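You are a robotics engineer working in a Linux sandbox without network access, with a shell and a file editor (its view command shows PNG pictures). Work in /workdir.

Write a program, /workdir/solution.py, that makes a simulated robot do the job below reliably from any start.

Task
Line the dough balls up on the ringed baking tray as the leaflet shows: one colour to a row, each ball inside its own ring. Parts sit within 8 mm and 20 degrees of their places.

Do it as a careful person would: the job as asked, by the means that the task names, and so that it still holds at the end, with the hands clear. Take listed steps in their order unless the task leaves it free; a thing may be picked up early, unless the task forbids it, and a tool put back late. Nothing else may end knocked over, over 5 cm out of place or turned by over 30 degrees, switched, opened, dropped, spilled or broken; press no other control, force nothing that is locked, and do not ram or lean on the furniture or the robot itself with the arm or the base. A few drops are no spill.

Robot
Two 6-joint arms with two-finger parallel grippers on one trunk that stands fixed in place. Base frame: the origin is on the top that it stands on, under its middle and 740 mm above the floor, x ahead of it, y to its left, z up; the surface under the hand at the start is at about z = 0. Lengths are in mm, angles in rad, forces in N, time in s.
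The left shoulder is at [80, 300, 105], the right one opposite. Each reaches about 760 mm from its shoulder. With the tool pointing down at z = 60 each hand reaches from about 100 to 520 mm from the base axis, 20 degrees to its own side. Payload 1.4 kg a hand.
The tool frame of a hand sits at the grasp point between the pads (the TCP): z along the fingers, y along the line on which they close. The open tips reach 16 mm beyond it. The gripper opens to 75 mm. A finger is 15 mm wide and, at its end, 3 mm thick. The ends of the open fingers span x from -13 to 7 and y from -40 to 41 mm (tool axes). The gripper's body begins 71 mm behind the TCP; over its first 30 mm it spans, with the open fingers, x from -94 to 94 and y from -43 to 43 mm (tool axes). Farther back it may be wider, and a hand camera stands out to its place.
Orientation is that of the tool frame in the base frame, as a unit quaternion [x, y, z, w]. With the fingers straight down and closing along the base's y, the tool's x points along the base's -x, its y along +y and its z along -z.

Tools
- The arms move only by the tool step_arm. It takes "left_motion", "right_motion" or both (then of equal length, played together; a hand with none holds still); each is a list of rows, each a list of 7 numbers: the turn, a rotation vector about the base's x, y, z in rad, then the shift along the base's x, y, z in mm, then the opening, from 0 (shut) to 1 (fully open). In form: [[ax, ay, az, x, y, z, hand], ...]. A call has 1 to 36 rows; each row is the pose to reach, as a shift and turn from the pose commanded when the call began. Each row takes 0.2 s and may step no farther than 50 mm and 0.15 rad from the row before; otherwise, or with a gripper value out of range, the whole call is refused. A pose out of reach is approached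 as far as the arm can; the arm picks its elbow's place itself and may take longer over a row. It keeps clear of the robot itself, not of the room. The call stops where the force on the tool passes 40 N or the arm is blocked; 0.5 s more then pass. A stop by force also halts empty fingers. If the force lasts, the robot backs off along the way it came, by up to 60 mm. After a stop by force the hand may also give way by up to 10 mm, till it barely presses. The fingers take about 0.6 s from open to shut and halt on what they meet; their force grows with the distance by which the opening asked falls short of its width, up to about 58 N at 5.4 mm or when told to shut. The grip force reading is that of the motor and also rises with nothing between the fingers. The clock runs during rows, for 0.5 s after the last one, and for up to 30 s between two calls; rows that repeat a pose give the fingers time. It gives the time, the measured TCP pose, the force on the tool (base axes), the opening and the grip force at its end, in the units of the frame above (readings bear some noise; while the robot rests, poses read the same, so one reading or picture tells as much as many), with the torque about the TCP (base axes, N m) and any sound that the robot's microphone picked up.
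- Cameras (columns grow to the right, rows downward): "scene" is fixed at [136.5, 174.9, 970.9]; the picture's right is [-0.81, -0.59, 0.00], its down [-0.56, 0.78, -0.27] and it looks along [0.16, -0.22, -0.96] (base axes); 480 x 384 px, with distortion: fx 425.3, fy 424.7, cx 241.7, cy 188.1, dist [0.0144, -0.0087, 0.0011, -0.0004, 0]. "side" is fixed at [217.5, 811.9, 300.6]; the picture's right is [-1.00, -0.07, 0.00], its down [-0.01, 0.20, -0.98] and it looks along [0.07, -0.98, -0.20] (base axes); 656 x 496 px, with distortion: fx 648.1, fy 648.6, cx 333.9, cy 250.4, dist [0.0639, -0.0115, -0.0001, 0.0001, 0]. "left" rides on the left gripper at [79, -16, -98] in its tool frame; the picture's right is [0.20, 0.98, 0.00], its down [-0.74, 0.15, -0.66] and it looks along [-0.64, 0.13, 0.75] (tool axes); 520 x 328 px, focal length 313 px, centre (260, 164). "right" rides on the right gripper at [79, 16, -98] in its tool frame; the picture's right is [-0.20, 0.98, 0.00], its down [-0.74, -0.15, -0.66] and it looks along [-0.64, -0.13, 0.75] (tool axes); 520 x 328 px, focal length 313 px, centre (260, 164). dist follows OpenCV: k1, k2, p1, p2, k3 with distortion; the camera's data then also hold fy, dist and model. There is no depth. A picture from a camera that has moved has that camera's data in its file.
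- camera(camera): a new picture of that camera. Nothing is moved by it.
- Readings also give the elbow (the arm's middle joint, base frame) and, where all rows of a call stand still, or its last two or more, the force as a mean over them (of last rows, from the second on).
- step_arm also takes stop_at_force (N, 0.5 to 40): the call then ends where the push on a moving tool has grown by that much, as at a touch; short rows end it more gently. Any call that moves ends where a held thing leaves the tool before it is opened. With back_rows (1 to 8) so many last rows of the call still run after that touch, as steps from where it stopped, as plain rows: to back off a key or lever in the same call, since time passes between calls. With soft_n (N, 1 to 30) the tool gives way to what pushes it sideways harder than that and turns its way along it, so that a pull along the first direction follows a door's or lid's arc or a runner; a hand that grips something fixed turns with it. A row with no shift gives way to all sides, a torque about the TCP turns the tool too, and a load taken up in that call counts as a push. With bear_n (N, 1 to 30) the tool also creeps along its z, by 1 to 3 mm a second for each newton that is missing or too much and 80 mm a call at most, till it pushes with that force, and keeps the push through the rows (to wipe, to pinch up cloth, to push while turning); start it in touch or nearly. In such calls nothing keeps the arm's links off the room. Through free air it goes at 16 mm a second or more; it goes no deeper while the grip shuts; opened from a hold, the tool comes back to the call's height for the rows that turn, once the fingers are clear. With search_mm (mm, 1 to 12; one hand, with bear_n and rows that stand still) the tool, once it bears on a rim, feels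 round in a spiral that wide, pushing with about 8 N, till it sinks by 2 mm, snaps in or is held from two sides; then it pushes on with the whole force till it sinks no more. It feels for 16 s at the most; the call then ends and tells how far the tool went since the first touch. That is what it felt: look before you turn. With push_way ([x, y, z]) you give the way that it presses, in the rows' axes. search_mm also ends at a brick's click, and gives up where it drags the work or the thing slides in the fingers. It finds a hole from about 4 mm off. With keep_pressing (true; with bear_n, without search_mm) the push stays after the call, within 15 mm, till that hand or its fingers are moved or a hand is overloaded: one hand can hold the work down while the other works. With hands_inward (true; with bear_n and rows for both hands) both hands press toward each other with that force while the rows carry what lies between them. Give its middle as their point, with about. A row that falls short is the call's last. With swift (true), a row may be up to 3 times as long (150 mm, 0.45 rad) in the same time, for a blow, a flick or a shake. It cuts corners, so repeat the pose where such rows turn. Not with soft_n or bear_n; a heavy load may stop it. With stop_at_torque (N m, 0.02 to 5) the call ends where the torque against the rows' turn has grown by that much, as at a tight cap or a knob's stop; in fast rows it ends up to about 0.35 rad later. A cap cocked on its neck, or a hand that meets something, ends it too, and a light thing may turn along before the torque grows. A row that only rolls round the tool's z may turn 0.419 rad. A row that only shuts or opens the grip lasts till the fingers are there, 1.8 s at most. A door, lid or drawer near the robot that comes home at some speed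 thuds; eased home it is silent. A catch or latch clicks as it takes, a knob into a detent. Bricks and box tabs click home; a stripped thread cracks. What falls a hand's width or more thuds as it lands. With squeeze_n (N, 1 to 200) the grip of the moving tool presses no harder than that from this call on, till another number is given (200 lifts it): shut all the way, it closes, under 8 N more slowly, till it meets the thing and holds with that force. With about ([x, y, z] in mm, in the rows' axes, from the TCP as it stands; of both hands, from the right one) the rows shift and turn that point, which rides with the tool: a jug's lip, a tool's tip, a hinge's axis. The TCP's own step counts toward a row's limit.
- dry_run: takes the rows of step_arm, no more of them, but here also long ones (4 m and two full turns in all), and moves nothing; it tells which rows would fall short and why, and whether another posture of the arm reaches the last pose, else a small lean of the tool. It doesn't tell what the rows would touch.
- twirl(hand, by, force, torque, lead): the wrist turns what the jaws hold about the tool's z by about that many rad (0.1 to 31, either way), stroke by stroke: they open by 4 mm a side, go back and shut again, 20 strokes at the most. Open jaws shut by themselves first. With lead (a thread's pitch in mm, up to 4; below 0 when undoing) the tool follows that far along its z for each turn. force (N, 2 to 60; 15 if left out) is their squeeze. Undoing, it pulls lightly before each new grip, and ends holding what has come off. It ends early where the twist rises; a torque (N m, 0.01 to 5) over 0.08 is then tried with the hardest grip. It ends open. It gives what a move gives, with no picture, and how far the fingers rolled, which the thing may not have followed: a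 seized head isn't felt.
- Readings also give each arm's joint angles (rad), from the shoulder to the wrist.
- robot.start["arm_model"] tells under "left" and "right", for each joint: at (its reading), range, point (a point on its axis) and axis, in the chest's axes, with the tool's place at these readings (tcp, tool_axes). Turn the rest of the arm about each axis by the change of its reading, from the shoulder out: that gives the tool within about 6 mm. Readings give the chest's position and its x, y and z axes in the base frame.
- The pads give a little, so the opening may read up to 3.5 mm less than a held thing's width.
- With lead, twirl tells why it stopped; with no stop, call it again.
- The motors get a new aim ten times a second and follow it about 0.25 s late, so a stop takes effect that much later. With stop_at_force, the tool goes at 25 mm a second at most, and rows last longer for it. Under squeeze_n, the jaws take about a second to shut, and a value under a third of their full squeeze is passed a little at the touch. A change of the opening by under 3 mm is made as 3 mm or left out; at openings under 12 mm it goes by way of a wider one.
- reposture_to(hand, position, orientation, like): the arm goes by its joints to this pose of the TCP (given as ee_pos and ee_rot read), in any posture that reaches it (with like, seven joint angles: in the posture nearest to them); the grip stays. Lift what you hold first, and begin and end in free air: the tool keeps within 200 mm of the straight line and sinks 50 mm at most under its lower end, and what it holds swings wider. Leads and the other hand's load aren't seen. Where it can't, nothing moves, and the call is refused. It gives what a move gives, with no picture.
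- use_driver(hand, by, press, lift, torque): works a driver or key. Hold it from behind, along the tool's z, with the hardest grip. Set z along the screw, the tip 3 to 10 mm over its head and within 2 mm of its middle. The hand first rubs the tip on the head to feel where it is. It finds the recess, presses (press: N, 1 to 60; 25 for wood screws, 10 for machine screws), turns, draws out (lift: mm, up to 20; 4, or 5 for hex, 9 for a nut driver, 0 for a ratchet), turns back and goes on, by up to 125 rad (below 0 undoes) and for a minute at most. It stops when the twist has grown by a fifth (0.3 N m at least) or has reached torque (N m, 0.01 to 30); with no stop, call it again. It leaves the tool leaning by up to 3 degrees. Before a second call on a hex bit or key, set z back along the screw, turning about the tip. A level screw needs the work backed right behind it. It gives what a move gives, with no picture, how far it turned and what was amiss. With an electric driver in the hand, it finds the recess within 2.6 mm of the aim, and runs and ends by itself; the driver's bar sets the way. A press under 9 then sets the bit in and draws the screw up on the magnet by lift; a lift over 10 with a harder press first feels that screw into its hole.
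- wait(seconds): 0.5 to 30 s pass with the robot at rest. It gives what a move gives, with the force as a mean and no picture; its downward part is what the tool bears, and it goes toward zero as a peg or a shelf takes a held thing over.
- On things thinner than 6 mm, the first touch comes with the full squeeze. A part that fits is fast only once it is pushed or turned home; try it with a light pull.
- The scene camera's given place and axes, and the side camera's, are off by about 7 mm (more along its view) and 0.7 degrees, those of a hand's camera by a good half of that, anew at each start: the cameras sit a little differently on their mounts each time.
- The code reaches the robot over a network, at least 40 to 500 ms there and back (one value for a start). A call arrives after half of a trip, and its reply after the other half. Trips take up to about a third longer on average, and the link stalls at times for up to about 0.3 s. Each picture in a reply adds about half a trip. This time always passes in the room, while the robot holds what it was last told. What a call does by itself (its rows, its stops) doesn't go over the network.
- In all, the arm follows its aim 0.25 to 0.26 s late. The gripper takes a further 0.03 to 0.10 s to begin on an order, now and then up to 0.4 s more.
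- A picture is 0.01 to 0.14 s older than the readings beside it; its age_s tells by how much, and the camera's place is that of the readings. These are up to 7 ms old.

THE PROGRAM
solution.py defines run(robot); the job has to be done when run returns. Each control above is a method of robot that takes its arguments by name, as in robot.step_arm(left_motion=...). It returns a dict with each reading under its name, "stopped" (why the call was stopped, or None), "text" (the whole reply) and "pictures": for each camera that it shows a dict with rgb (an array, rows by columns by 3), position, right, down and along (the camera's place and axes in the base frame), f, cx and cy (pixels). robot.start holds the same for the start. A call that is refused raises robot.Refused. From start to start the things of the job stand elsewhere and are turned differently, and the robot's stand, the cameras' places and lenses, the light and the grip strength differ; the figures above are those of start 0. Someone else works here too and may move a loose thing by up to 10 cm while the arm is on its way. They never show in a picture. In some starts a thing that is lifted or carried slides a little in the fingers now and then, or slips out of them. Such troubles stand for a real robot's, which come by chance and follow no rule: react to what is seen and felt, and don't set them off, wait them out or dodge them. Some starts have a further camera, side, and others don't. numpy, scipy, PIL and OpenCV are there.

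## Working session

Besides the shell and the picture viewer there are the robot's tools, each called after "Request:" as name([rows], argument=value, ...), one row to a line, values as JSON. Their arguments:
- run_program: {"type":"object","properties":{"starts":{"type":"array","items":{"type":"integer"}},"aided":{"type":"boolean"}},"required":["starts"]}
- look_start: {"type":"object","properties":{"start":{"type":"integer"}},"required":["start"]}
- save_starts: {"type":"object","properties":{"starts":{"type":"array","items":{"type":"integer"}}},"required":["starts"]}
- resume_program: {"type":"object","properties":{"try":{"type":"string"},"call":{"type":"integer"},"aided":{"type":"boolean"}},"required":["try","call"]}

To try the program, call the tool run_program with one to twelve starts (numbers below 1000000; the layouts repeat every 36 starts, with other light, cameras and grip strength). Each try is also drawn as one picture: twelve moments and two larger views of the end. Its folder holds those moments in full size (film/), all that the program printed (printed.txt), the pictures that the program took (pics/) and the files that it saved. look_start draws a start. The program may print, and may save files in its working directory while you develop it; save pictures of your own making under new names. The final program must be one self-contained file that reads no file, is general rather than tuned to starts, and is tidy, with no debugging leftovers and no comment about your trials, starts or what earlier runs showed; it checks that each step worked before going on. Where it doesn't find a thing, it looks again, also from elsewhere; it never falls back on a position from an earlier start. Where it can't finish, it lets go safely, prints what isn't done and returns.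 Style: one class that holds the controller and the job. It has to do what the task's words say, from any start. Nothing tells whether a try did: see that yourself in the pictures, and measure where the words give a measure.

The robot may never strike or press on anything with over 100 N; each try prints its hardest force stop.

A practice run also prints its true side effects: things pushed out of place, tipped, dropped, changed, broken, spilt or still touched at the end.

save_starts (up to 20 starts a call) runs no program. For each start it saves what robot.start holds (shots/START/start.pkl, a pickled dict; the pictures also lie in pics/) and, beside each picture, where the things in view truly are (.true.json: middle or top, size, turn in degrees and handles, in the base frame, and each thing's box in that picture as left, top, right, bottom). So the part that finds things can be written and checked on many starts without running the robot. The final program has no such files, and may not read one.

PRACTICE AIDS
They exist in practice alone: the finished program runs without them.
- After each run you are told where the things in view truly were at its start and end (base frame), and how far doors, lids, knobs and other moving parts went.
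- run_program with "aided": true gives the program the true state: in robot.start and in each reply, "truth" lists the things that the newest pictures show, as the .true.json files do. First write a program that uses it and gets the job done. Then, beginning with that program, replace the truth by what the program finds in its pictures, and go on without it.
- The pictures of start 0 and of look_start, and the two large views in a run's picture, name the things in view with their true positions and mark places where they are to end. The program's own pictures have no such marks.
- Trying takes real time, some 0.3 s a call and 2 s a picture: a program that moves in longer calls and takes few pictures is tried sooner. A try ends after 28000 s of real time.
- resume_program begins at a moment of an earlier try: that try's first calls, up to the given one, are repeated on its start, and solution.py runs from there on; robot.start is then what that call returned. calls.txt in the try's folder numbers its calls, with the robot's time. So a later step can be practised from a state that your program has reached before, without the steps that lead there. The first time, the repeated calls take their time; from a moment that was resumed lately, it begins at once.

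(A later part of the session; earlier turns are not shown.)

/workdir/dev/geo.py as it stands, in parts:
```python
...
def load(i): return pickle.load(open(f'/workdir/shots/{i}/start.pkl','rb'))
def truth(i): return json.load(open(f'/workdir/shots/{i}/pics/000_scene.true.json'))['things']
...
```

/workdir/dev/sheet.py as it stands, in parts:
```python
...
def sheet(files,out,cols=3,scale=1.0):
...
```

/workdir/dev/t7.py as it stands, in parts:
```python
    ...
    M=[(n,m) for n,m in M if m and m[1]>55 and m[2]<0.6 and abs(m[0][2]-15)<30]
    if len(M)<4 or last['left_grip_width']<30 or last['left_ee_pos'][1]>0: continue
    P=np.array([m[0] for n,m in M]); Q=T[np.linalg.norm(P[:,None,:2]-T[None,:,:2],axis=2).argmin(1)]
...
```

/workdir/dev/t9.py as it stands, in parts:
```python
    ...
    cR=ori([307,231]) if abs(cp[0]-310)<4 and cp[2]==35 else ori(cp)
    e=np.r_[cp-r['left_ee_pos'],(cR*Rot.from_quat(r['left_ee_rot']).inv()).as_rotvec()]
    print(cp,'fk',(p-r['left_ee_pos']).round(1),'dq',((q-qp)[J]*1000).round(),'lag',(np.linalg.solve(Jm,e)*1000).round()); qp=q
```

```bash
cd /workdir && cut -c1-400 runs/007_start4/printed.txt | head -80; cat dev/sheet.py; cat dev/t4.py
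```

```text
1.9 [331.2, 298.3, 220.7] [327.9, -298.3, 219.9] [0.002, -0.087, 0.0, 1.518, 1.365, 1.566, 0.007] []
6.2 [-126.8, 491.0, 218.6] [-129.1, -492.6, 218.3] [-2.347, -0.103, 0.0, 1.541, 1.36, 1.569, 0.002] []
[]
[]
near -12 0 ["left hand would fall short: row 16, 17, 18, 19, 20 (row 16: the arm would meet the robot's body; short by 10.0 mm and 0.0 rad; no clear posture reaches the last pose from here; it does with the tool turned by [0.0, 0.524, 0.0] r
near -12 30 ["left hand would fall short: row 18, 19, 20 (row 18: the arm would meet the robot's body; short by 8.0 mm and 0.017 rad; no clear posture reaches the last pose from here; it does with the tool turned by [-0.175, 0.175, 0.052] rad
near -12 60 ["left hand would fall short: row 18, 19, 20 (row 18: the arm would meet the robot's body; short by 6.0 mm and 0.017 rad; no clear posture reaches the last pose from here; it does with the tool turned by [-0.035, 0.524, 0.052] rad
near -12 85 ["left hand would fall short: row 18, 19, 20 (row 18: the arm would meet the robot's body; short by 13.0 mm and 0.035 rad; no clear posture reaches the last pose from here; it does with the tool turned by [0.209, 0.471, 0.017] rad
near -12 105 ["left hand would fall short: row 16, 17, 18, 19, 20 (row 16: the arm would meet the robot's body; short by 10.0 mm and 0.017 rad; no clear posture reaches the last pose from here)"]
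near -12 -60 ["left hand would fall short: row 18, 19, 20 (row 18: the arm would meet the robot's body; short by 6.0 mm and 0.017 rad; no clear posture reaches the last pose from here; it does with the tool turned by [-0.332, 0.401, 0.035] rad
near -12 -85 ["left hand would fall short: row 18, 19, 20 (row 18: the arm would meet the robot's body; short by 13.0 mm and 0.035 rad; no clear posture reaches the last pose from here; it does with the tool turned by [-0.209, 0.471, -0.017] r
near 0 0 ["left hand would fall short: row 13, 14, 15, 16, 17, 18, 19, 20 (row 13: the arm would meet the robot's body; short by 4.0 mm and 0.0 rad; no clear posture reaches the last pose from here; it does with the tool turned by [0.367, 
near 0 30 ["left hand would fall short: row 16, 17, 18, 19, 20 (row 16: the arm would meet the robot's body; short by 8.0 mm and 0.017 rad; no clear posture reaches the last pose from here; it does with the tool turned by [-0.384, 0.367, 0.
near 0 60 ["left hand would fall short: row 17, 18, 19, 20 (row 17: the arm would meet the robot's body; short by 7.0 mm and 0.017 rad; no clear posture reaches the last pose from here)"]
near 0 85 ["left hand would fall short: row 16, 17, 18, 19, 20 (row 16: the arm would meet the robot's body; short by 5.0 mm and 0.017 rad; no clear posture reaches the last pose from here)"]
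near 0 105 ["left hand would fall short: row 14, 15, 16, 17, 18, 19, 20 (row 14: the arm would meet the robot's body; short by 4.0 mm and 0.0 rad; no clear posture reaches the last pose from here)"]
near 0 -60 ["left hand would fall short: row 17, 18, 19, 20 (row 17: the arm would meet the robot's body; short by 10.0 mm and 0.017 rad; no clear posture reaches the last pose from here)"]
near 0 -85 ["left hand would fall short: row 16, 17, 18, 19, 20 (row 16: the arm would meet the robot's body; short by 6.0 mm and 0.017 rad; no clear posture reaches the last pose from here)"]
near 10 0 ["left hand would fall short: row 11, 12, 13, 14, 15, 16, 17, 18, 19, 20 (row 11: the arm would meet the robot's body; short by 6.0 mm and 0.0 rad; no clear posture reaches the last pose from here)"]
near 10 30 ["left hand would fall short: row 14, 15, 16, 17, 18, 19, 20 (row 14: the arm would meet the robot's body; short by 10.0 mm and 0.017 rad; no clear posture reaches the last pose from here; it does with the tool turned by [0.0, 0.5
near 10 60 ["left hand would fall short: row 17, 18, 19, 20 (row 17: the arm would meet the robot's body; short by 11.0 mm and 0.035 rad; no clear posture reaches the last pose from here)"]
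near 10 85 ["left hand would fall short: row 16, 17, 18, 19, 20 (row 16: the arm would meet the robot's body; short by 12.0 mm and 0.035 rad; no clear posture reaches the last pose from here)"]
near 10 105 ["left hand would fall short: row 14, 15, 16, 17, 18, 19, 20 (row 14: the arm would meet the robot's body; short by 8.0 mm and 0.017 rad; no clear posture reaches the last pose from here)"]
near 10 -60 ["left hand would fall short: row 16, 17, 18, 19, 20 (row 16: the arm would meet the robot's body; short by 8.0 mm and 0.017 rad; no clear posture reaches the last pose from here)"]
near 10 -85 ["left hand would fall short: row 16, 17, 18, 19, 20 (row 16: the arm would meet the robot's body; short by 13.0 mm and 0.035 rad; no clear posture reaches the last pose from here)"]
near 20 0 ["left hand would fall short: row 10, 11, 12, 13, 14, 15, 16, 17, 18, 19, 20 (row 10: the arm would meet the robot's body; short by 10.0 mm and 0.0 rad; no clear posture reaches the last pose from here)"]
near 20 30 ["left hand would fall short: row 13, 14, 15, 16, 17, 18, 19, 20 (row 13: the arm would meet the robot's body; short by 12.0 mm and 0.017 rad; no clear posture reaches the last pose from here)"]
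near 20 60 ["left hand would fall short: row 17, 18, 19, 20 (row 17: the arm would meet the robot's body; short by 9.0 mm and 0.017 rad; no clear posture reaches the last pose from here)"]
near 20 85 ["left hand would fall short: row 16, 17, 18, 19, 20 (row 16: the arm would meet the robot's body; short by 13.0 mm and 0.035 rad; no clear posture reaches the last pose from here)"]
near 20 105 ["left hand would fall short: row 14, 15, 16, 17, 18, 19, 20 (row 14: the arm would meet the robot's body; short by 7.0 mm and 0.017 rad; no clear posture reaches the last pose from here)"]
near 20 -60 ["left hand would fall short: row 16, 17, 18, 19, 20 (row 16: the arm would meet the robot's body; short by 6.0 mm and 0.017 rad; no clear posture reaches the last pose from here)"]
near 20 -85 ["left hand would fall short: row 16, 17, 18, 19, 20 (row 16: the arm would meet the robot's body; short by 12.0 mm and 0.035 rad; no clear posture reaches the last pose from here)"]
far 0 0 20 ['left hand would fall short: row 7, 8, 9, 10, 11, 12, 13, 14, 15, 16, 17, 18, 19 (row 7: joint 4 at its end (1 is at the shoulder); short by 4.0 mm and 0.0 rad; no clear posture reaches the last pose from here)']
far 0 0 70 ['left hand would fall short: row 5, 6, 7, 8, 9, 10, 11, 12, 13, 14, 15, 16, 17, 18, 19 (row 5: joint 4 at its end (1 is at the shoulder); short by 11.0 mm and 0.0 rad; no clear posture reaches the last pose from here)']
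far 0 90 20 ['left hand would fall short: row 12, 13, 14, 15, 16, 17, 18, 19 (row 12: joint 4 at its end (1 is at the shoulder); short by 8.0 mm and 0.0 rad; no clear posture reaches the last pose from here; it does with the tool turned by [0
far 0 90 70 ['left hand would fall short: row 9, 10, 11, 12, 13, 14, 15, 16, 17, 18, 19 (row 9: joint 4 at its end (1 is at the shoulder); short by 6.0 mm and 0.0 rad; no clear posture reaches the last pose from here; it does with the tool tu
far 4 105 20 ['left hand would fall short: row 15, 16, 17, 18, 19 (row 15: joint 4 at its end (1 is at the shoulder); short by 7.0 mm and 0.0 rad; no clear posture reaches the last pose from here; it does with the tool turned by [0.122, -0.227
far 4 105 70 ['left hand would fall short: row 13, 14, 15, 16, 17, 18, 19 (row 13: joint 4 at its end (1 is at the shoulder); short by 10.0 mm and 0.0 rad; no clear posture reaches the last pose from here; it does with the tool turned by [-0.0
far 10 0 20 ["left hand would fall short: row 12, 13, 14, 15, 16, 17, 18, 19 (row 12: the arm can't take that pose from this posture; short by 11.0 mm and 0.0 rad; no clear posture reaches the last pose from here; it does with the tool turned
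far 10 0 70 ['left hand would fall short: row 10, 11, 12, 13, 14, 15, 16, 17, 18, 19 (row 10: joint 4 at its end (1 is at the shoulder); short by 10.0 mm and 0.0 rad; no clear posture reaches the last pose from here; it does with the tool tur
far 20 0 20 ["left hand would fall short: row 16, 17, 18, 19 (row 16: the arm can't take that pose from this posture; short by 7.0 mm and 0.0 rad; no clear posture reaches the last pose from here; it does with the tool turned by [0.0, -0.262,
far 20 0 70 ["left hand would fall short: row 14, 15, 16, 17, 18, 19 (row 14: the arm can't take that pose from this posture; short by 6.0 mm and 0.0 rad; no clear posture reaches the last pose from here; it does with the tool turned by [0.34
pole 0 ["left hand would fall short: row 13, 14, 15, 16, 17 (row 13: the arm would meet the robot's body; short by 6.0 mm and 0.017 rad; no clear posture reaches the last pose from here)"]
pole -60 ["left hand would fall short: row 13, 14, 15, 16, 17 (row 13: the arm would meet the robot's body; short by 11.0 mm and 0.035 rad; no clear posture reaches the last pose from here; it does with the tool turned by [0.209, 0.489, 0.
pole -90 ["left hand would fall short: row 17 (row 17: the arm would meet the robot's body; short by 13.0 mm and 0.035 rad; no clear posture reaches the last pose from here; it does with the tool turned by [-0.035, 0.262, 0.0] rad about th
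pole 60 ["left hand would fall short: row 9, 10, 11, 12, 13, 14, 15, 16, 17 (row 9: the arm would meet the robot's body; short by 4.0 mm and 0.017 rad; no clear posture reaches the last pose from here)"]
pole 90 ["left hand would fall short: row 11, 12, 13, 14, 15, 16, 17 (row 11: the arm would meet the robot's body; short by 10.0 mm and 0.035 rad; no clear posture reaches the last pose from here)"]
import sys,cv2,numpy as np,glob,os
def sheet(files,out,cols=3,scale=1.0):
    ims=[]
    for f in files:
        im=cv2.imread(f) if isinstance(f,str) else f
        if scale!=1: im=cv2.resize(im,None,fx=scale,fy=scale,interpolation=cv2.INTER_AREA if scale<1 else cv2.INTER_CUBIC)
        im=im.copy()
        if isinstance(f,str): cv2.putText(im,os.path.basename(f)[:-4],(5,18),0,0.6,(0,0,255),2)
        ims.append(im)
    h=max(i.shape[0] for i in ims); w=max(i.shape[1] for i in ims)
    ims=[cv2.copyMakeBorder(i,0,h-i.shape[0],0,w-i.shape[1],0) for i in ims]
    while len(ims)%cols: ims.append(np.zeros_like(ims[0]))
    cv2.imwrite(out,np.vstack([np.hstack(ims[r:r+cols]) for r in range(0,len(ims),cols)]))
if __name__=='__main__':
    d=sys.argv[1]; cols=int(sys.argv[2]); sc=float(sys.argv[3])
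    fs=[]
    for n in sys.argv[4:]: fs+=sorted(glob.glob(f'{d}/pics/{n}*.png'))
    sheet(fs,'dev/m0.png',cols,sc)
import sys; sys.path.insert(0,'dev')
from geo import *
from sheet import sheet
def tip(g,u,v):
    x0,y0=int(u-22),int(v-22)
    w=g[y0:y0+70,x0-10:x0+55]; x0-=10
    w=cv2.resize(w,None,fx=4,fy=4,interpolation=cv2.INTER_CUBIC)
    lo=np.percentile(w,8); hi=np.median(w[:80])
    m=(w<(lo+hi)/2).astype(np.uint8)
    m=cv2.morphologyEx(m,cv2.MORPH_OPEN,cv2.getStructuringElement(cv2.MORPH_ELLIPSE,(13,13)))
    n,l,st,_=cv2.connectedComponentsWithStats(m); k=1+st[1:,4].argmax()
    ys,xs=np.nonzero(l==k); t=ys.min(); s=ys<t+10
    return np.array([x0+(xs[s].mean()+.5)/4-.5,y0+(t+.5)/4-.5])
for h,guess in (('left',[(174,107),(346,138)]),('right',[(174,138),(346,107)])):
    A=[]
    for i in range(36):
        s=load(i); g=s['pictures'][h]['rgb'].astype(np.float32).mean(2)
        A.append(np.r_[tip(g,*guess[0]),tip(g,*guess[1])])
    A=np.array(A); print(A.round(1)[:12]); print(h,np.median(A,0),A.std(0))
    sg=1 if h=='left' else -1
    R=np.array([[.2037*sg,.979,0],[-.7388,.1538*sg,-.656],[-.6423,.133*sg,.7548]]); p=np.array([78.6,-16.3*sg,-97.6])
    M=np.median(A,0).reshape(2,2)
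    for uv,y in zip(M,(-38.8,38.8)):
        d=R.T@np.r_[(uv-[260,164])/313,1]; print('tip at z=16',p+d*(16-p[2])/d[2])
# finger inner face outline
L=pickle.load(open('runs/004_start4/log.pkl','rb'))
P=[r['pictures']['left'] for t,r in L if t=='cam left']
c=dict(P[1]); c['rgb']=np.clip(c['rgb']*2.0,0,255).astype(np.uint8)
c.update(right=[.2037,.979,0],down=[-.7388,.1538,-.656],along=[-.6423,.133,.7548],position=np.array([79.5,-18,-101.]))
x,z=np.meshgrid(np.arange(-80,30,.15),np.arange(-80,30,.15))
uv=project(c,np.stack([x,x*0+37.5,z],-1)).astype(np.float32)
im=cv2.remap(c['rgb'],uv[...,0],uv[...,1],cv2.INTER_CUBIC)
for k in range(-80,30,10):
    q=int((k+80)/.15); col=(255,0,0) if k==0 else (0,160,255)
    cv2.line(im,(q,0),(q,800),col,1); cv2.line(im,(0,q),(800,q),col,1)
cv2.imwrite('dev/m0.png',im[...,::-1])
```

```bash
cd /workdir && cat > dev/t10.py <<'E'
import sys; sys.path.insert(0,'dev')
from geo import *
from sheet import sheet
ims=[]
for s in (4,6,8,9,12,17,20,30):
    P=pickle.load(open(f'runs/007_start{s}/park.pkl','rb'))
    ims.append(P[0]['pictures']['scene']['rgb'][...,::-1].copy())
    if s==4: print({k:(v if k!='rgb' else v.shape) for k,v in P[0]['pictures']['scene'].items()}); print(P[0].keys())
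sheet(ims,'dev/m0.png',3,1.0)
E
python3 dev/t10.py; python3 - <<'E'
import json
for t in json.load(open('/workdir/shots/8/pics/000_scene.true.json'))['things']: print(t)
E
```

```text
{'position': array([  36.4,  -23.1, 1024.9]), 'right': array([ 0.0237, -0.9997,  0.    ]), 'down': array([-0.9712, -0.0231, -0.2372]), 'along': array([ 0.2371,  0.0056, -0.9715]), 'f': 482.5, 'cx': 241.7, 'cy': 188.1, 'fy': 481.8, 'dist': array([ 0.0144, -0.0087,  0.0011, -0.0004,  0.    ]), 'model': 'radial', 'age_s': 0.048, 'rgb': (384, 480, 3)}
dict_keys(['stopped', 'text', 'taken', 'pictures'])
{'name': 'ringed baking tray', 'centre': [250.0, 66.0, 14.0], 'size': [289.0, 219.0, 28.0], 'yaw': -12.0, 'tilt': 0, 'foot_top_z': [0.0, 29.0], 'box': [130, 176, 260, 323]}
{'name': 'chilled dough ball', 'centre': [222.0, -213.0, 16.0], 'size': [27.0, 27.0, 25.0], 'yaw': -20.0, 'tilt': 0, 'foot_top_z': [3.0, 28.0], 'box': [291, 188, 301, 199]}
{'name': 'chilled dough ball', 'centre': [349.0, -175.0, 16.0], 'size': [27.0, 27.0, 25.0], 'yaw': 76.0, 'tilt': 0, 'foot_top_z': [3.0, 28.0], 'box': [249, 156, 260, 167]}
{'name': 'chilled dough ball', 'centre': [267.0, -286.0, 16.0], 'size': [27.0, 27.0, 25.0], 'yaw': 123.0, 'tilt': 0, 'foot_top_z': [3.0, 28.0], 'box': [303, 159, 314, 169]}
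{'name': 'chilled dough ball', 'centre': [325.0, -295.0, 16.0], 'size': [27.0, 27.0, 25.0], 'yaw': -144.0, 'tilt': 0, 'foot_top_z': [3.0, 28.0], 'box': [293, 140, 304, 151]}
{'name': 'chilled dough ball', 'centre': [276.0, -223.0, 16.0], 'size': [27.0, 27.0, 25.0], 'yaw': -99.0, 'tilt': 0, 'foot_top_z': [3.0, 28.0], 'box': [281, 169, 292, 180]}
{'name': 'chilled dough ball', 'centre': [376.0, -367.0, 16.0], 'size': [27.0, 27.0, 25.0], 'yaw': -10.0, 'tilt': 0, 'foot_top_z': [3.0, 28.0], 'box': [304, 112, 314, 121]}
{'name': 'chilled dough ball', 'centre': [338.0, -235.0, 16.0], 'size': [27.0, 27.0, 25.0], 'yaw': -168.0, 'tilt': 0, 'foot_top_z': [3.0, 28.0], 'box': [271, 148, 282, 159]}
{'name': 'chilled dough ball', 'centre': [317.0, -355.0, 16.0], 'size': [27.0, 27.0, 25.0], 'yaw': -118.0, 'tilt': 0, 'foot_top_z': [3.0, 28.0], 'box': [314, 130, 324, 141]}
{'name': 'chilled dough ball', 'centre': [286.0, -162.0, 16.0], 'size': [27.0, 27.0, 25.0], 'yaw': 180.0, 'tilt': 0, 'foot_top_z': [3.0, 28.0], 'box': [259, 179, 270, 190]}
{'name': 'chilled dough ball', 'centre': [198.0, -335.0, 16.0], 'size': [27.0, 27.0, 25.0], 'yaw': -118.0, 'tilt': 0, 'foot_top_z': [3.0, 28.0], 'box': [336, 170, 347, 181]}
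{'name': 'chilled dough ball', 'centre': [211.0, -278.0, 16.0], 'size': [27.0, 27.0, 25.0], 'yaw': -96.0, 'tilt': 0, 'foot_top_z': [3.0, 28.0], 'box': [314, 178, 325, 189]}
{'name': 'chilled dough ball', 'centre': [258.0, -348.0, 16.0], 'size': [27.0, 27.0, 25.0], 'yaw': -76.0, 'tilt': 0, 'foot_top_z': [3.0, 28.0], 'box': [325, 149, 336, 160]}
{'name': 'chilled dough ball', 'centre': [395.0, -244.0, 16.0], 'size': [27.0, 27.0, 25.0], 'yaw': -26.0, 'tilt': 0, 'foot_top_z': [3.0, 28.0], 'box': [261, 129, 272, 139]}
{'name': 'chilled dough ball', 'centre': [231.0, -153.0, 16.0], 'size': [27.0, 27.0, 25.0], 'yaw': 168.0, 'tilt': 0, 'foot_top_z': [3.0, 28.0], 'box': [269, 198, 279, 209]}
{'name': 'chilled dough ball', 'centre': [405.0, -182.0, 16.0], 'size': [27.0, 27.0, 25.0], 'yaw': -52.0, 'tilt': 0, 'foot_top_z': [3.0, 28.0], 'box': [239, 138, 250, 149]}
```

View /workdir/dev/m0.png

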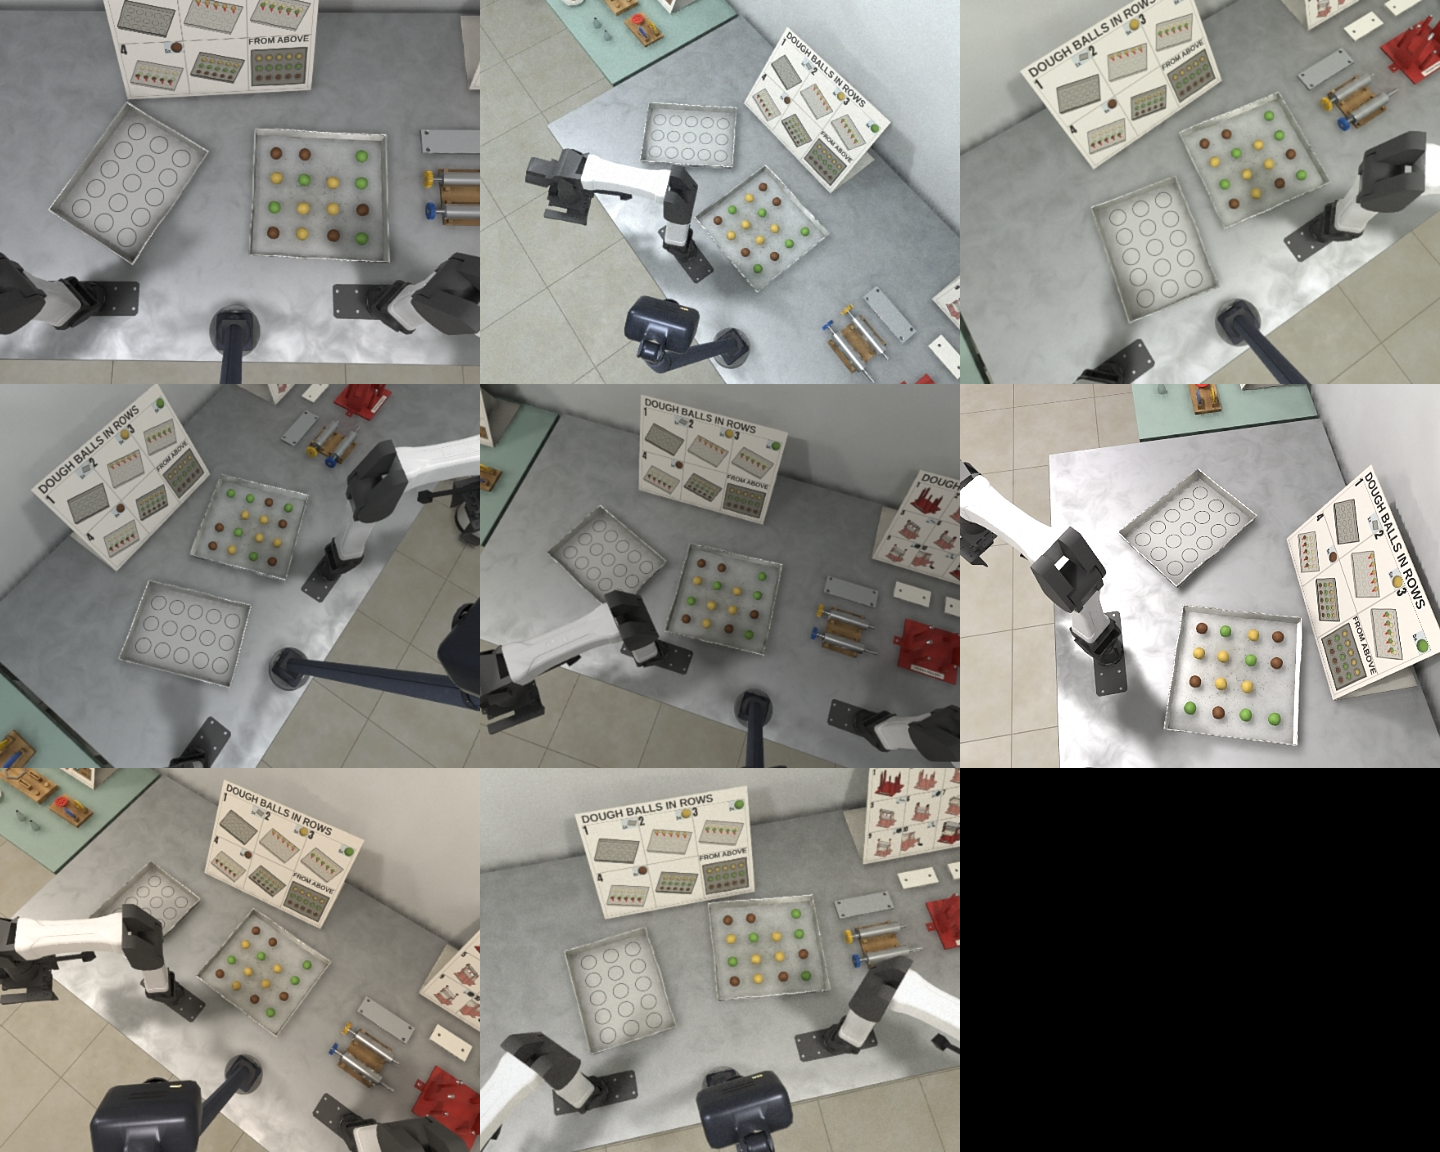

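```bash
cd /workdir && cat > dev/t11.py <<'E'
import sys; sys.path.insert(0,'dev')
from geo import *
N=np.array([[i*52,j*60] for j in(-1,0,1) for i in range(-2,3)],float)
for s in range(36):
    T=truth(s); tr=[t for t in T if 'tray' in t['name']]
    B=np.array([t['centre'][:2] for t in T if 'ball' in t['name']])
    if not tr: print(s,'no tray',len(B)); continue
    tr=tr[0]; a=np.radians(tr['yaw']+90*0); 
    R=np.array([[np.cos(a),-np.sin(a)],[np.sin(a),np.cos(a)]])
    G=N@R.T+tr['centre'][:2]
    f=lambda P,y:np.hypot(P[:,0]-60,P[:,1]-y)
    bl,br,gl,gr=f(B,300),f(B,-300),f(G,300),f(G,-300)
    print(f'{s:2d} n{len(B)} ballL {np.sort(bl)[:2].round()} max {bl.max():.0f} n>500 {(bl>500).sum():2d} | ballR {br.min():.0f} {br.max():.0f} | ringL {gl.min():.0f} {gl.max():.0f} | ringR {gr.min():.0f} {gr.max():.0f} n<500 {(gr<500).sum():2d} | pole {np.hypot(*B.T).min():.0f} {np.hypot(*G.T).min():.0f} cam',load(s)['pictures']['scene']['position'].round())
print(load(0)['arm_model']['left'])
E
python3 dev/t11.py
```

```text
 0 n15 ballL [409. 443.] max 667 n>500 10 | ballR 234 479 | ringL 148 383 | ringR 447 618 n<500  4 | pole 291 221 cam [136. 175. 971.]
 1 n15 ballL [338. 358.] max 581 n>500  4 | ballR 178 432 | ringL 155 361 | ringR 602 816 n<500  0 | pole 190 354 cam [  36.  117. 1055.]
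 2 n15 ballL [246. 257.] max 477 n>500  0 | ballR 261 515 | ringL 166 404 | ringR 665 886 n<500  0 | pole 183 422 cam [ 360.  169. 1111.]
 3 n15 ballL [317. 330.] max 548 n>500  4 | ballR 173 428 | ringL 172 381 | ringR 659 830 n<500  0 | pole 158 444 cam [ 178. -140. 1056.]
 4 n15 ballL [401. 427.] max 650 n>500  9 | ballR 134 381 | ringL 143 374 | ringR 522 663 n<500  0 | pole 212 299 cam [  36.  -23. 1025.]
 5 n15 ballL [295. 313.] max 535 n>500  2 | ballR 188 446 | ringL 161 325 | ringR 515 755 n<500  0 | pole 168 310 cam [ 193. -204.  995.]
 6 n15 ballL [130. 139.] max 355 n>500  0 | ballR 450 694 | ringL 320 457 | ringR 836 1034 n<500  0 | pole 234 591 cam [-138. -128. 1447.]
 7 n15 ballL [212. 246.] max 465 n>500  0 | ballR 279 490 | ringL 153 374 | ringR 650 870 n<500  0 | pole 139 393 cam [ -76.    6. 1038.]
 8 n15 ballL [484. 514.] max 738 n>500 14 | ballR 142 365 | ringL 184 420 | ringR 338 505 n<500 14 | pole 277 139 cam [  33.   53. 1008.]
 9 n15 ballL [537. 539.] max 736 n>500 15 | ballR 163 376 | ringL 223 402 | ringR 311 547 n<500 12 | pole 299 172 cam [ 21. 161. 945.]
10 n15 ballL [272. 294.] max 511 n>500  1 | ballR 262 470 | ringL 145 385 | ringR 675 845 n<500  0 | pole 165 410 cam [  37.  291. 1040.]
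11 n15 ballL [240. 246.] max 443 n>500  0 | ballR 256 503 | ringL 232 461 | ringR 721 945 n<500  0 | pole 144 476 cam [ -54.  262. 1080.]
12 n15 ballL [124. 161.] max 378 n>500  0 | ballR 388 637 | ringL 207 441 | ringR 758 982 n<500  0 | pole 199 502 cam [ -36.   88. 1124.]
13 n15 ballL [206. 224.] max 439 n>500  0 | ballR 403 647 | ringL 189 426 | ringR 753 970 n<500  0 | pole 244 486 cam [ -30.   74. 1124.]
14 n15 ballL [441. 475.] max 698 n>500 12 | ballR 207 445 | ringL 180 395 | ringR 497 661 n<500  1 | pole 293 273 cam [139. -12. 998.]
15 n15 ballL [175. 188.] max 404 n>500  0 | ballR 431 675 | ringL 199 396 | ringR 784 911 n<500  0 | pole 245 504 cam [-105.   50. 1083.]
16 n15 ballL [329. 363.] max 581 n>500  3 | ballR 210 448 | ringL 200 389 | ringR 577 793 n<500  0 | pole 223 351 cam [ 273.  -27. 1050.]
17 n15 ballL [208. 213.] max 401 n>500  0 | ballR 468 687 | ringL 263 496 | ringR 811 1047 n<500  0 | pole 265 546 cam [ 214. -135. 1138.]
18 n15 ballL [359. 391.] max 614 n>500  6 | ballR 189 444 | ringL 151 391 | ringR 525 702 n<500  0 | pole 232 344 cam [  43.  -32. 1006.]
19 n15 ballL [445. 464.] max 686 n>500 12 | ballR 184 399 | ringL 170 388 | ringR 417 654 n<500  4 | pole 254 273 cam [ 86. 173. 970.]
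20 n15 ballL [149. 188.] max 404 n>500  0 | ballR 358 601 | ringL 191 389 | ringR 787 928 n<500  0 | pole 185 497 cam [ -68.  -37. 1086.]
21 n15 ballL [183. 225.] max 442 n>500  0 | ballR 273 499 | ringL 255 407 | ringR 723 954 n<500  0 | pole 131 488 cam [  67.  119. 1131.]
22 n15 ballL [217. 258.] max 476 n>500  0 | ballR 254 496 | ringL 214 400 | ringR 613 843 n<500  0 | pole 166 387 cam [  69.  358. 1016.]
23 n15 ballL [393. 413.] max 635 n>500  8 | ballR 156 398 | ringL 175 320 | ringR 512 739 n<500  0 | pole 210 286 cam [ 256.  177. 1036.]
24 n15 ballL [452. 478.] max 702 n>500 13 | ballR 224 446 | ringL 194 408 | ringR 486 631 n<500  3 | pole 293 268 cam [117.  71. 989.]
25 n15 ballL [474. 486.] max 702 n>500 13 | ballR 144 345 | ringL 157 377 | ringR 433 669 n<500  3 | pole 244 281 cam [ 110.  120. 1030.]
26 n15 ballL [391. 412.] max 635 n>500  8 | ballR 178 419 | ringL 136 363 | ringR 446 676 n<500  3 | pole 224 288 cam [ 222.   -8. 1023.]
27 n15 ballL [425. 447.] max 670 n>500 11 | ballR 210 434 | ringL 228 381 | ringR 453 689 n<500  3 | pole 260 280 cam [139.  -8. 990.]
28 n15 ballL [172. 216.] max 431 n>500  0 | ballR 384 641 | ringL 182 419 | ringR 737 964 n<500  0 | pole 248 467 cam [  42.   59. 1503.]
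29 n15 ballL [266. 307.] max 525 n>500  1 | ballR 293 551 | ringL 159 331 | ringR 602 839 n<500  0 | pole 251 356 cam [ 295.  326. 1064.]
30 n15 ballL [436. 470.] max 692 n>500 12 | ballR 179 423 | ringL 139 379 | ringR 457 669 n<500  2 | pole 275 245 cam [-179.   49. 1272.]
31 n15 ballL [374. 380.] max 592 n>500  7 | ballR 203 427 | ringL 200 342 | ringR 576 816 n<500  0 | pole 197 357 cam [   4. -120.  993.]
32 n15 ballL [295. 328.] max 551 n>500  2 | ballR 183 436 | ringL 125 266 | ringR 525 763 n<500  0 | pole 184 284 cam [  54.   68. 1039.]
33 n15 ballL [219. 239.] max 462 n>500  0 | ballR 237 493 | ringL 225 390 | ringR 673 877 n<500  0 | pole 155 466 cam [ -54.  366. 1040.]
34 n15 ballL [424. 464.] max 681 n>500 12 | ballR 161 418 | ringL 173 390 | ringR 483 710 n<500  1 | pole 284 331 cam [ 138.   89. 1028.]
35 n15 ballL [406. 439.] max 661 n>500 10 | ballR 166 418 | ringL 161 397 | ringR 433 663 n<500  3 | pole 250 250 cam [  70.  114. 1011.]
{'at': [0.00436, 0.43267, 0.0, 1.27531, 1.42541, 1.56137, 0.01292], 'range': [[-2.58309, 3.01942], [-1.53589, 2.05949], [0.0, 0.0], [0.03491, 3.05433], [-1.53589, 1.53589], [0.03491, 3.10669], [-2.05949, 2.05949]], 'point': [[60.0, 300.0, -40.9], [80.0, 299.9, 0.0], [80.0, 299.9, 0.0], [190.7, 299.4, 239.7], [441.6, 298.3, 265.6], [481.7, 298.2, 191.9], [442.5, 298.0, 156.3]], 'axis': [[0.0, 0.0, -1.0], [0.0043, 1.0, 0.0], [0.0, 0.0, 0.0], [0.0043, 1.0, 0.0], [0.0043, 1.0, 0.0], [1.0, -0.0043, 0.0082], [-0.0081, 0.0094, 0.9999]], 'slides': [False, False, False, False, False, False, False], 'tcp': [399.6, 296.4, 25.0], 'tool_axes': [[-0.9999, -0.0086, -0.0081], [-0.0085, 0.9999, -0.0095], [0.0081, -0.0094, -0.9999]]}
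```

```bash
cd /workdir && python3 - <<'E'
import sys; sys.path.insert(0,'dev')
from geo import *
from sheet import sheet
ims=[]
for d in('004','005'):
    L=pickle.load(open(f'runs/{d}_start4/log.pkl','rb'))
    last=None
    for i,(t,r) in enumerate(L):
        if 'left_grip_width' in r: last=r
        if 'left' in r.get('pictures',{}) and last and last['t']<153:
            print(d,i,t,np.round(last['left_ee_pos']),last['left_grip_width'],end=' | ')
            im=r['pictures']['left']['rgb'][...,::-1].copy(); cv2.putText(im,f'{d} {i}',(5,20),0,.7,(0,0,255),2)
            if last['left_grip_width']<50 and last['left_ee_pos'][2]<80: ims.append(im)
sheet(ims[:9],'dev/m0.png',3,1.0)
E
```

```text
004 1 cam left [328. 239. 130.] 75.0 | 004 3 cam left [327. 239.  82.] 75.0 | 004 5 cam left [304. 231.  52.] 45.0 | 004 7 cam left [306. 231.  38.] 27.0 | 004 9 cam left [306. 231.  36.] 27.0 | 004 11 cam left [308. 230.  36.] 27.0 | 004 13 cam left [310. 230.  36.] 27.0 | 004 15 cam left [310. 230.  36.] 27.0 | 004 17 cam left [308. 230.  35.] 27.0 | 004 19 cam left [306. 230.  35.] 27.0 | 004 21 cam left [305. 231.  35.] 27.0 | 004 23 cam left [305. 233.  35.] 27.0 | 004 25 cam left [306. 235.  35.] 27.0 | 004 27 cam left [305. 234.  35.] 27.0 | 004 29 cam left [305. 233.  35.] 27.0 | 004 31 cam left [304. 231.  35.] 27.0 | 004 33 cam left [306. 231.  89.] 0.0 | 004 35 cam left [255. -81.  89.] 48.8 | 004 38 cam left [251. -75.  52.] 48.8 | 004 40 cam left [252. -76.  22.] 48.8 | 004 42 cam left [252. -76.  22.] 21.2 | 004 44 cam left [252. -78.  65.] 21.2 | 004 46 cam left [306. 234.  69.] 21.2 | 004 48 cam left [306. 235.  36.] 21.2 | 004 50 cam left [305. 234.  21.] 21.2 | 004 52 cam left [306. 234.  20.] 45.2 | 004 54 cam left [308. 234.  66.] 45.2 | 005 1 cam left [197.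 -78.  71.] 45.0 | 005 5 cam left [198. -79.  40.] 45.0 | 005 9 cam left [196. -74.  21.] 45.0 | 005 12 cam left [195. -75.  21.] 39.2 | 005 14 cam left [200. -84.  66.] 24.0 | 005 16 cam left [429. 228.  70.] 0.0 | 005 19 cam left [426. 229.  18.] 0.0 | 005 21 cam left [426. 230.  19.] 40.8 | 005 23 cam left [428. 230.  67.] 40.8 | 005 25 cam left [254. -82.  73.] 44.8 | 005 29 cam left [253. -78.  36.] 44.8 | 005 33 cam left [252. -78.  21.] 44.8 | 005 36 cam left [251. -80.  20.] 27.6 | 005 38 cam left [257. -90.  70.] 14.4 | 005 40 cam left [336. 282.  70.] 0.0 | 005 44 cam left [338. 282.  18.] 0.0 | 005 46 cam left [339. 284.  19.] 40.8 | 005 48 cam left [341. 284.  69.] 40.8 | 005 50 cam left [ 197. -139.   71.] 44.8 | 005 54 cam left [ 197. -138.   38.] 44.8 | 005 58 cam left [ 197. -137.   20.] 44.8 | 005 61 cam left [ 197. -138.   21.] 25.2 | 005 63 cam left [ 200. -146.   73.] 0.0 | 005 65 cam left [246. 336.  71.] 0.0 | 005 68 cam left [249. 336.  19.] 0.0 | 005 70 cam left [250. 336.  19.] 41.2 | 005 72 cam left [252. 334.  72.] 41.2 | 005 74 cam left [320. -86.  73.] 45.2 | 005 78 cam left [317. -83.  36.] 45.2 | 005 82 cam left [318. -85.  20.] 45.0 | 005 85 cam left [316. -81.  20.] 24.4 | 005 87 cam left [320. -88.  72.] 24.4 | 005 89 cam left [397. 180.  71.] 24.4 | 005 92 cam left [397. 177.  20.] 24.4 | 005 94 cam left [397. 177.  19.] 41.2 | 005 96 cam left [399. 177.  70.] 41.2 | 005 98 cam left [ 262. -126.   73.] 45.2 | 005 102 cam left [ 251. -137.   35.] 45.2 | 005 106 cam left [ 257. -142.   21.] 45.2 | 005 109 cam left [ 253. -136.   22.] 22.4 | 005 111 cam left [ 254. -136.   47.] 22.4 | 005 113 cam left [317. 260.  49.] 22.4 | 005 117 cam left [306. 232.  19.] 22.4 | 005 119 cam left [307. 231.  19.] 41.6 | 
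```

View /workdir/dev/m0.png

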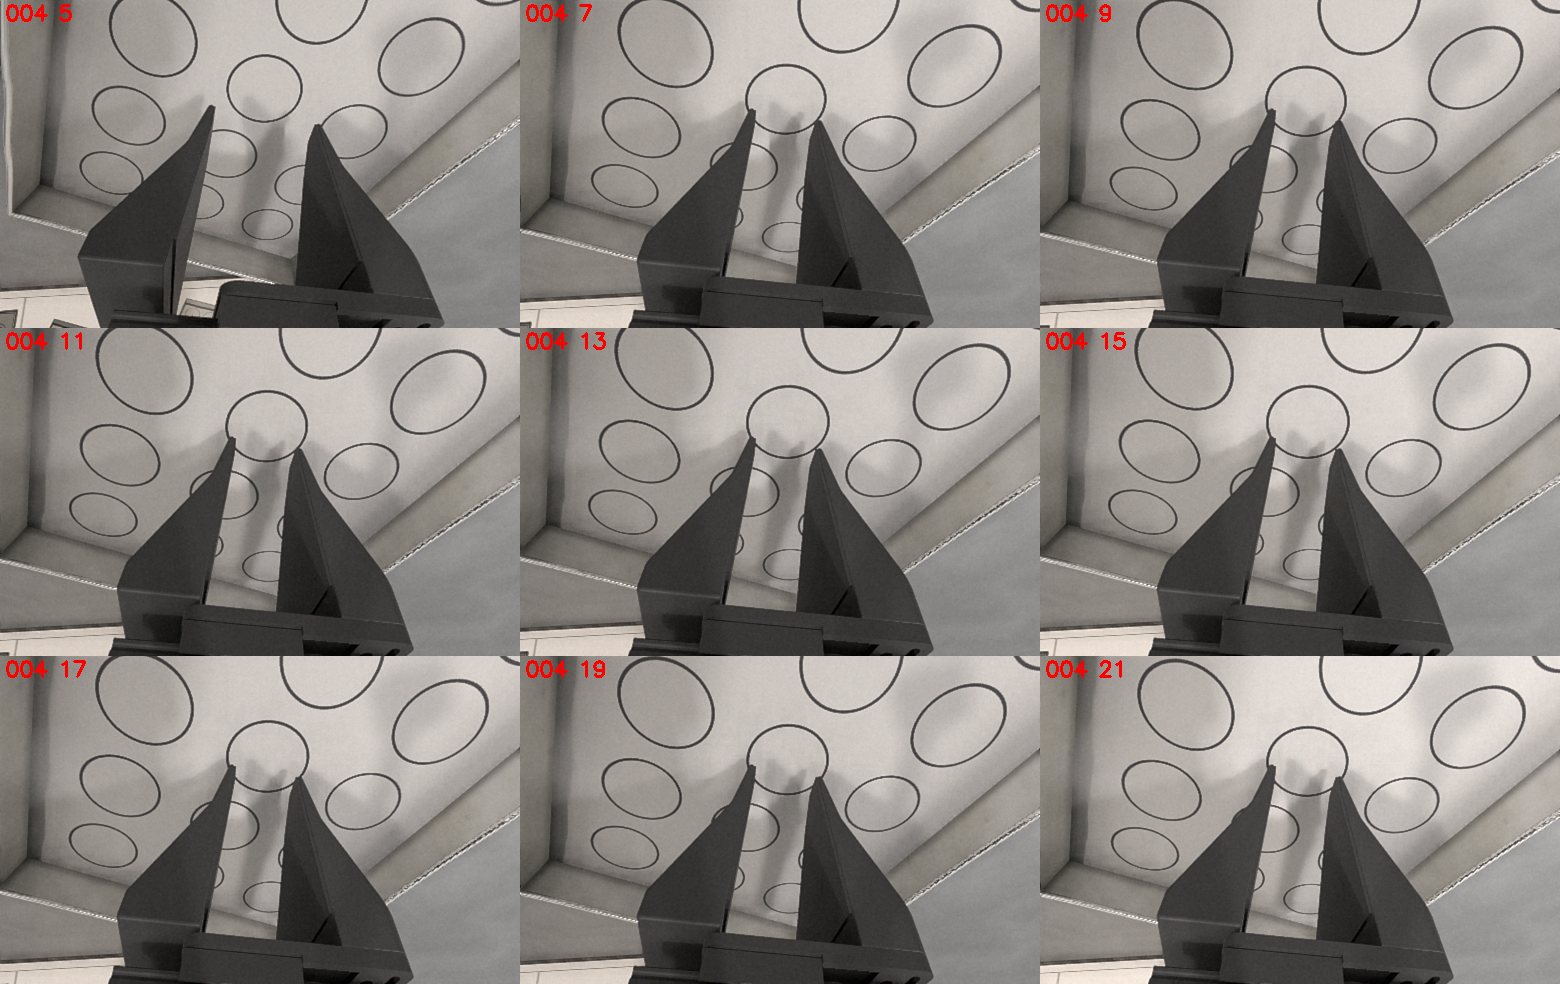

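```bash
cd /workdir && python3 - <<'E'
import sys; sys.path.insert(0,'dev')
from geo import *
from sheet import sheet
ims=[]
for d,ks in(('004',(38,40,46,50)),('005',(87,113))):
    L=pickle.load(open(f'runs/{d}_start4/log.pkl','rb'))
    for i in ks:
        im=L[i][1]['pictures']['left']['rgb'][...,::-1].copy(); cv2.putText(im,f'{d} {i}',(5,20),0,.7,(0,0,255),2); ims.append(im)
sheet(ims,'dev/m0.png',3,1.0)
L=pickle.load(open(f'runs/005_start4/log.pkl','rb'))
print(L[0][1]['text'][:900]); print(L[0][1].keys())
for t,r in L[:40]:
    if r['stopped']: print(r['stopped'])
E
```

```text
t: 3.9
left_ee_pos: [197.3, -78.0, 71.4]
left_ee_rot: [0.569, 0.822, -0.005, 0.0]
left_contact_force: [-1.9, 4.5, -0.9]
left_ft_torque: [-0.05, 0.03, 0.01]
left_grip_width: 45.0
left_grasp_force: 0.1
left_joint angles: [1.218, 0.71, 0.0, 1.075, 1.349, 1.562, 0.007]
left_elbow: [126.0, 120.0, 305.2]
right_ee_pos: [399.3, -296.5, 130.7]
right_ee_rot: [0.004, 1.0, 0.003, 0.004]
right_contact_force: [-0.5, 0.2, -0.3]
right_ft_torque: [0.0, 0.01, 0.01]
right_grip_width: 75.0
right_grasp_force: 0.1
right_joint angles: [0.005, 0.433, 0.0, 1.272, 1.429, 1.564, 0.014]
right_elbow: [191.2, -298.9, 345.0]
left joints allow a turn about the tool's z of: [2.094, -2.094]
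chest position: [-0.0, -0.0, 105.1]
chest axes: [[1.0, 0.0, 0.0], [0.0, 1.0, 0.0], [0.0, 0.0, 1.0]]
dict_keys(['stopped', 'text', 't', 'left_ee_pos', 'left_ee_rot', 'left_contact_force', 'left_ft_torque', 'left_grip_width', 'left_grasp_force', 'left_joint angles', 'left_elbow', 'right_ee_pos', 'right_ee_rot', 'right_contact_force', 'right_ft_torque', 'right_grip_width', 'right_grasp_force', 'right_joint angles', 'right_elbow', "left joints allow a turn about the tool's z of", 'chest position', 'chest axes', 'truth', 'pictures'])
```

View /workdir/dev/m0.png

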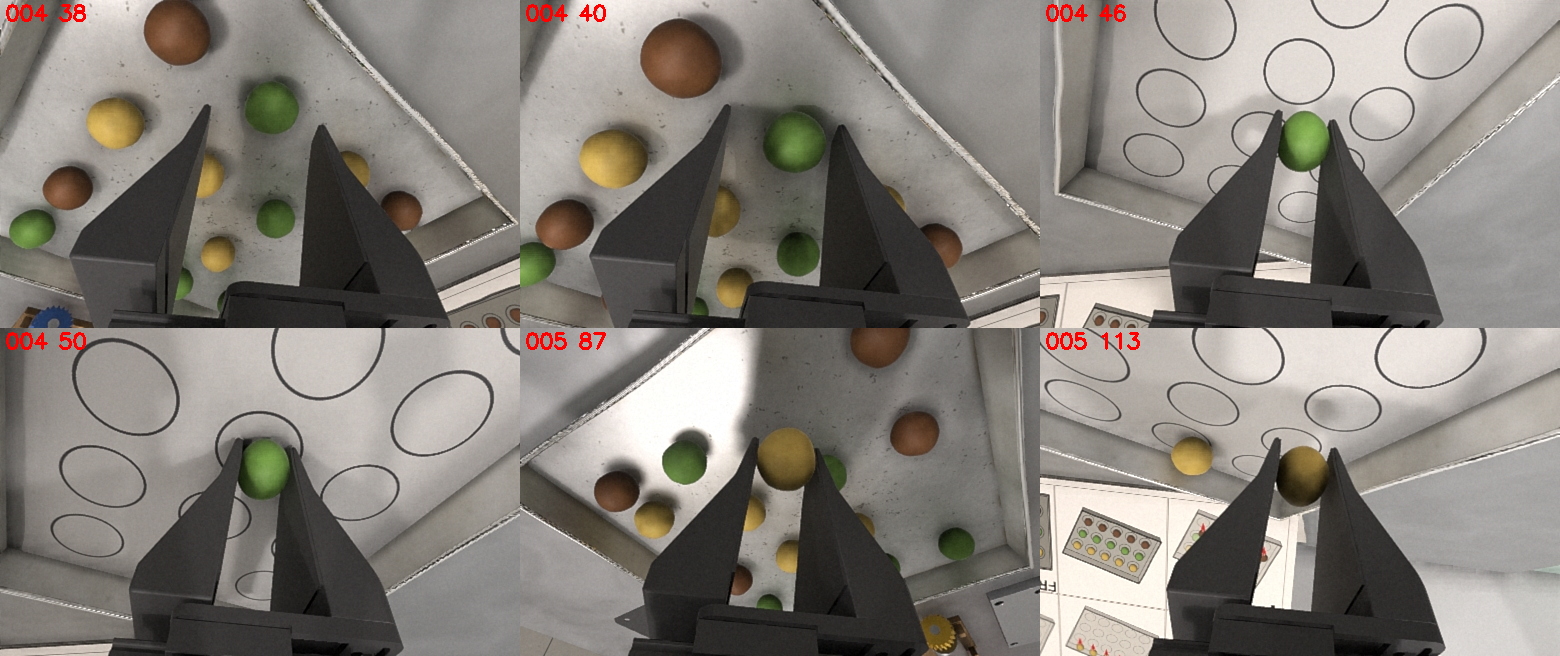

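```bash
cd /workdir && cat > solution.py <<'E'
import numpy as np, pickle, re
from scipy.spatial.transform import Rotation as Rot
np.set_printoptions(suppress=True,linewidth=200)
def run(robot):
    cmd={h:(np.array(robot.start[h+'_ee_pos']),Rot.from_quat(robot.start[h+'_ee_rot'])) for h in('left','right')}
    def pose(h,r,az,z,tilt=0,roll=0):
        a=np.radians(az); p=np.array([60+r*np.cos(a),(300 if h=='left' else -300)+r*np.sin(a),z])
        a-=np.arcsin(44*np.sin(np.radians(roll))/r)
        return p,Rot.from_euler('z',a)*Rot.from_euler('y',-np.radians(tilt))*Rot.from_quat([0,1,0,0])*Rot.from_euler('z',np.radians(roll))
    def rows(h,poses): return [[float(x) for x in (*(R*cmd[h][1].inv()).as_rotvec(),*(p-cmd[h][0]),1.0)] for p,R in poses]
    def short(r): return [l for l in r['text'].split('\n') if 'short' in l or 'stopped' in l or 'reach' in l]
    def both(a,b,n):
        P={h:[pose(h,*((np.array(a)+(np.array(b)-a)*k/n)*[1,s,1,1,1])) for k in range(1,n+1)] for h,s in(('left',1),('right',-1))}
        r=robot.step_arm(left_motion=rows('left',P['left']),right_motion=rows('right',P['right']))
        for h in P: cmd[h]=P[h][-1]
        print(r['t'],r['left_ee_pos'],r['right_ee_pos'],r['left_joint angles'],short(r))
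    z0=robot.start['left_ee_pos'][2]
    out=[]
    for az in (0,-50):
     for z in (22,70):
      for tilt in((-18,-12,-6,0,6,14) if az==0 else (-6,)):
        line=[]
        for roll in(-105,-90,-75,-60,-45,-30,-15,0,15,30,45,60,75,90,105):
            rs=list(range(200,97,-3))
            r=robot.dry_run(left_motion=rows('left',[pose('left',270,az,z,tilt,roll)]+[pose('left',x,az,z,tilt,roll) for x in rs]))
            m=re.search(r'row (\d+): ([^;]*); short by ([\d.]+)',r['text'])
            line.append('%3d%s'%(rs[int(m[1])-2]+float(m[3]),'b' if 'body' in m[2] else 'j') if m else '  - ')
        out.append(f'{az} z{z} lean{tilt:3d} '+' '.join(line))
    both([340,0,z0,0,0],[270,0,200,10,0],6)
    both([270,0,200,10,0],[270,90,200,10,0],13)
    both([270,90,200,10,0],[380,135,200,10,0],9)
    P=[robot.camera(camera=c) for c in('scene','left','right')]
    pickle.dump(P,open('park.pkl','wb'))
    both([380,135,200,10,0],[380,135,200,10,30],5)
    print('\n'.join(out))
E
```

```text
(no output)
```

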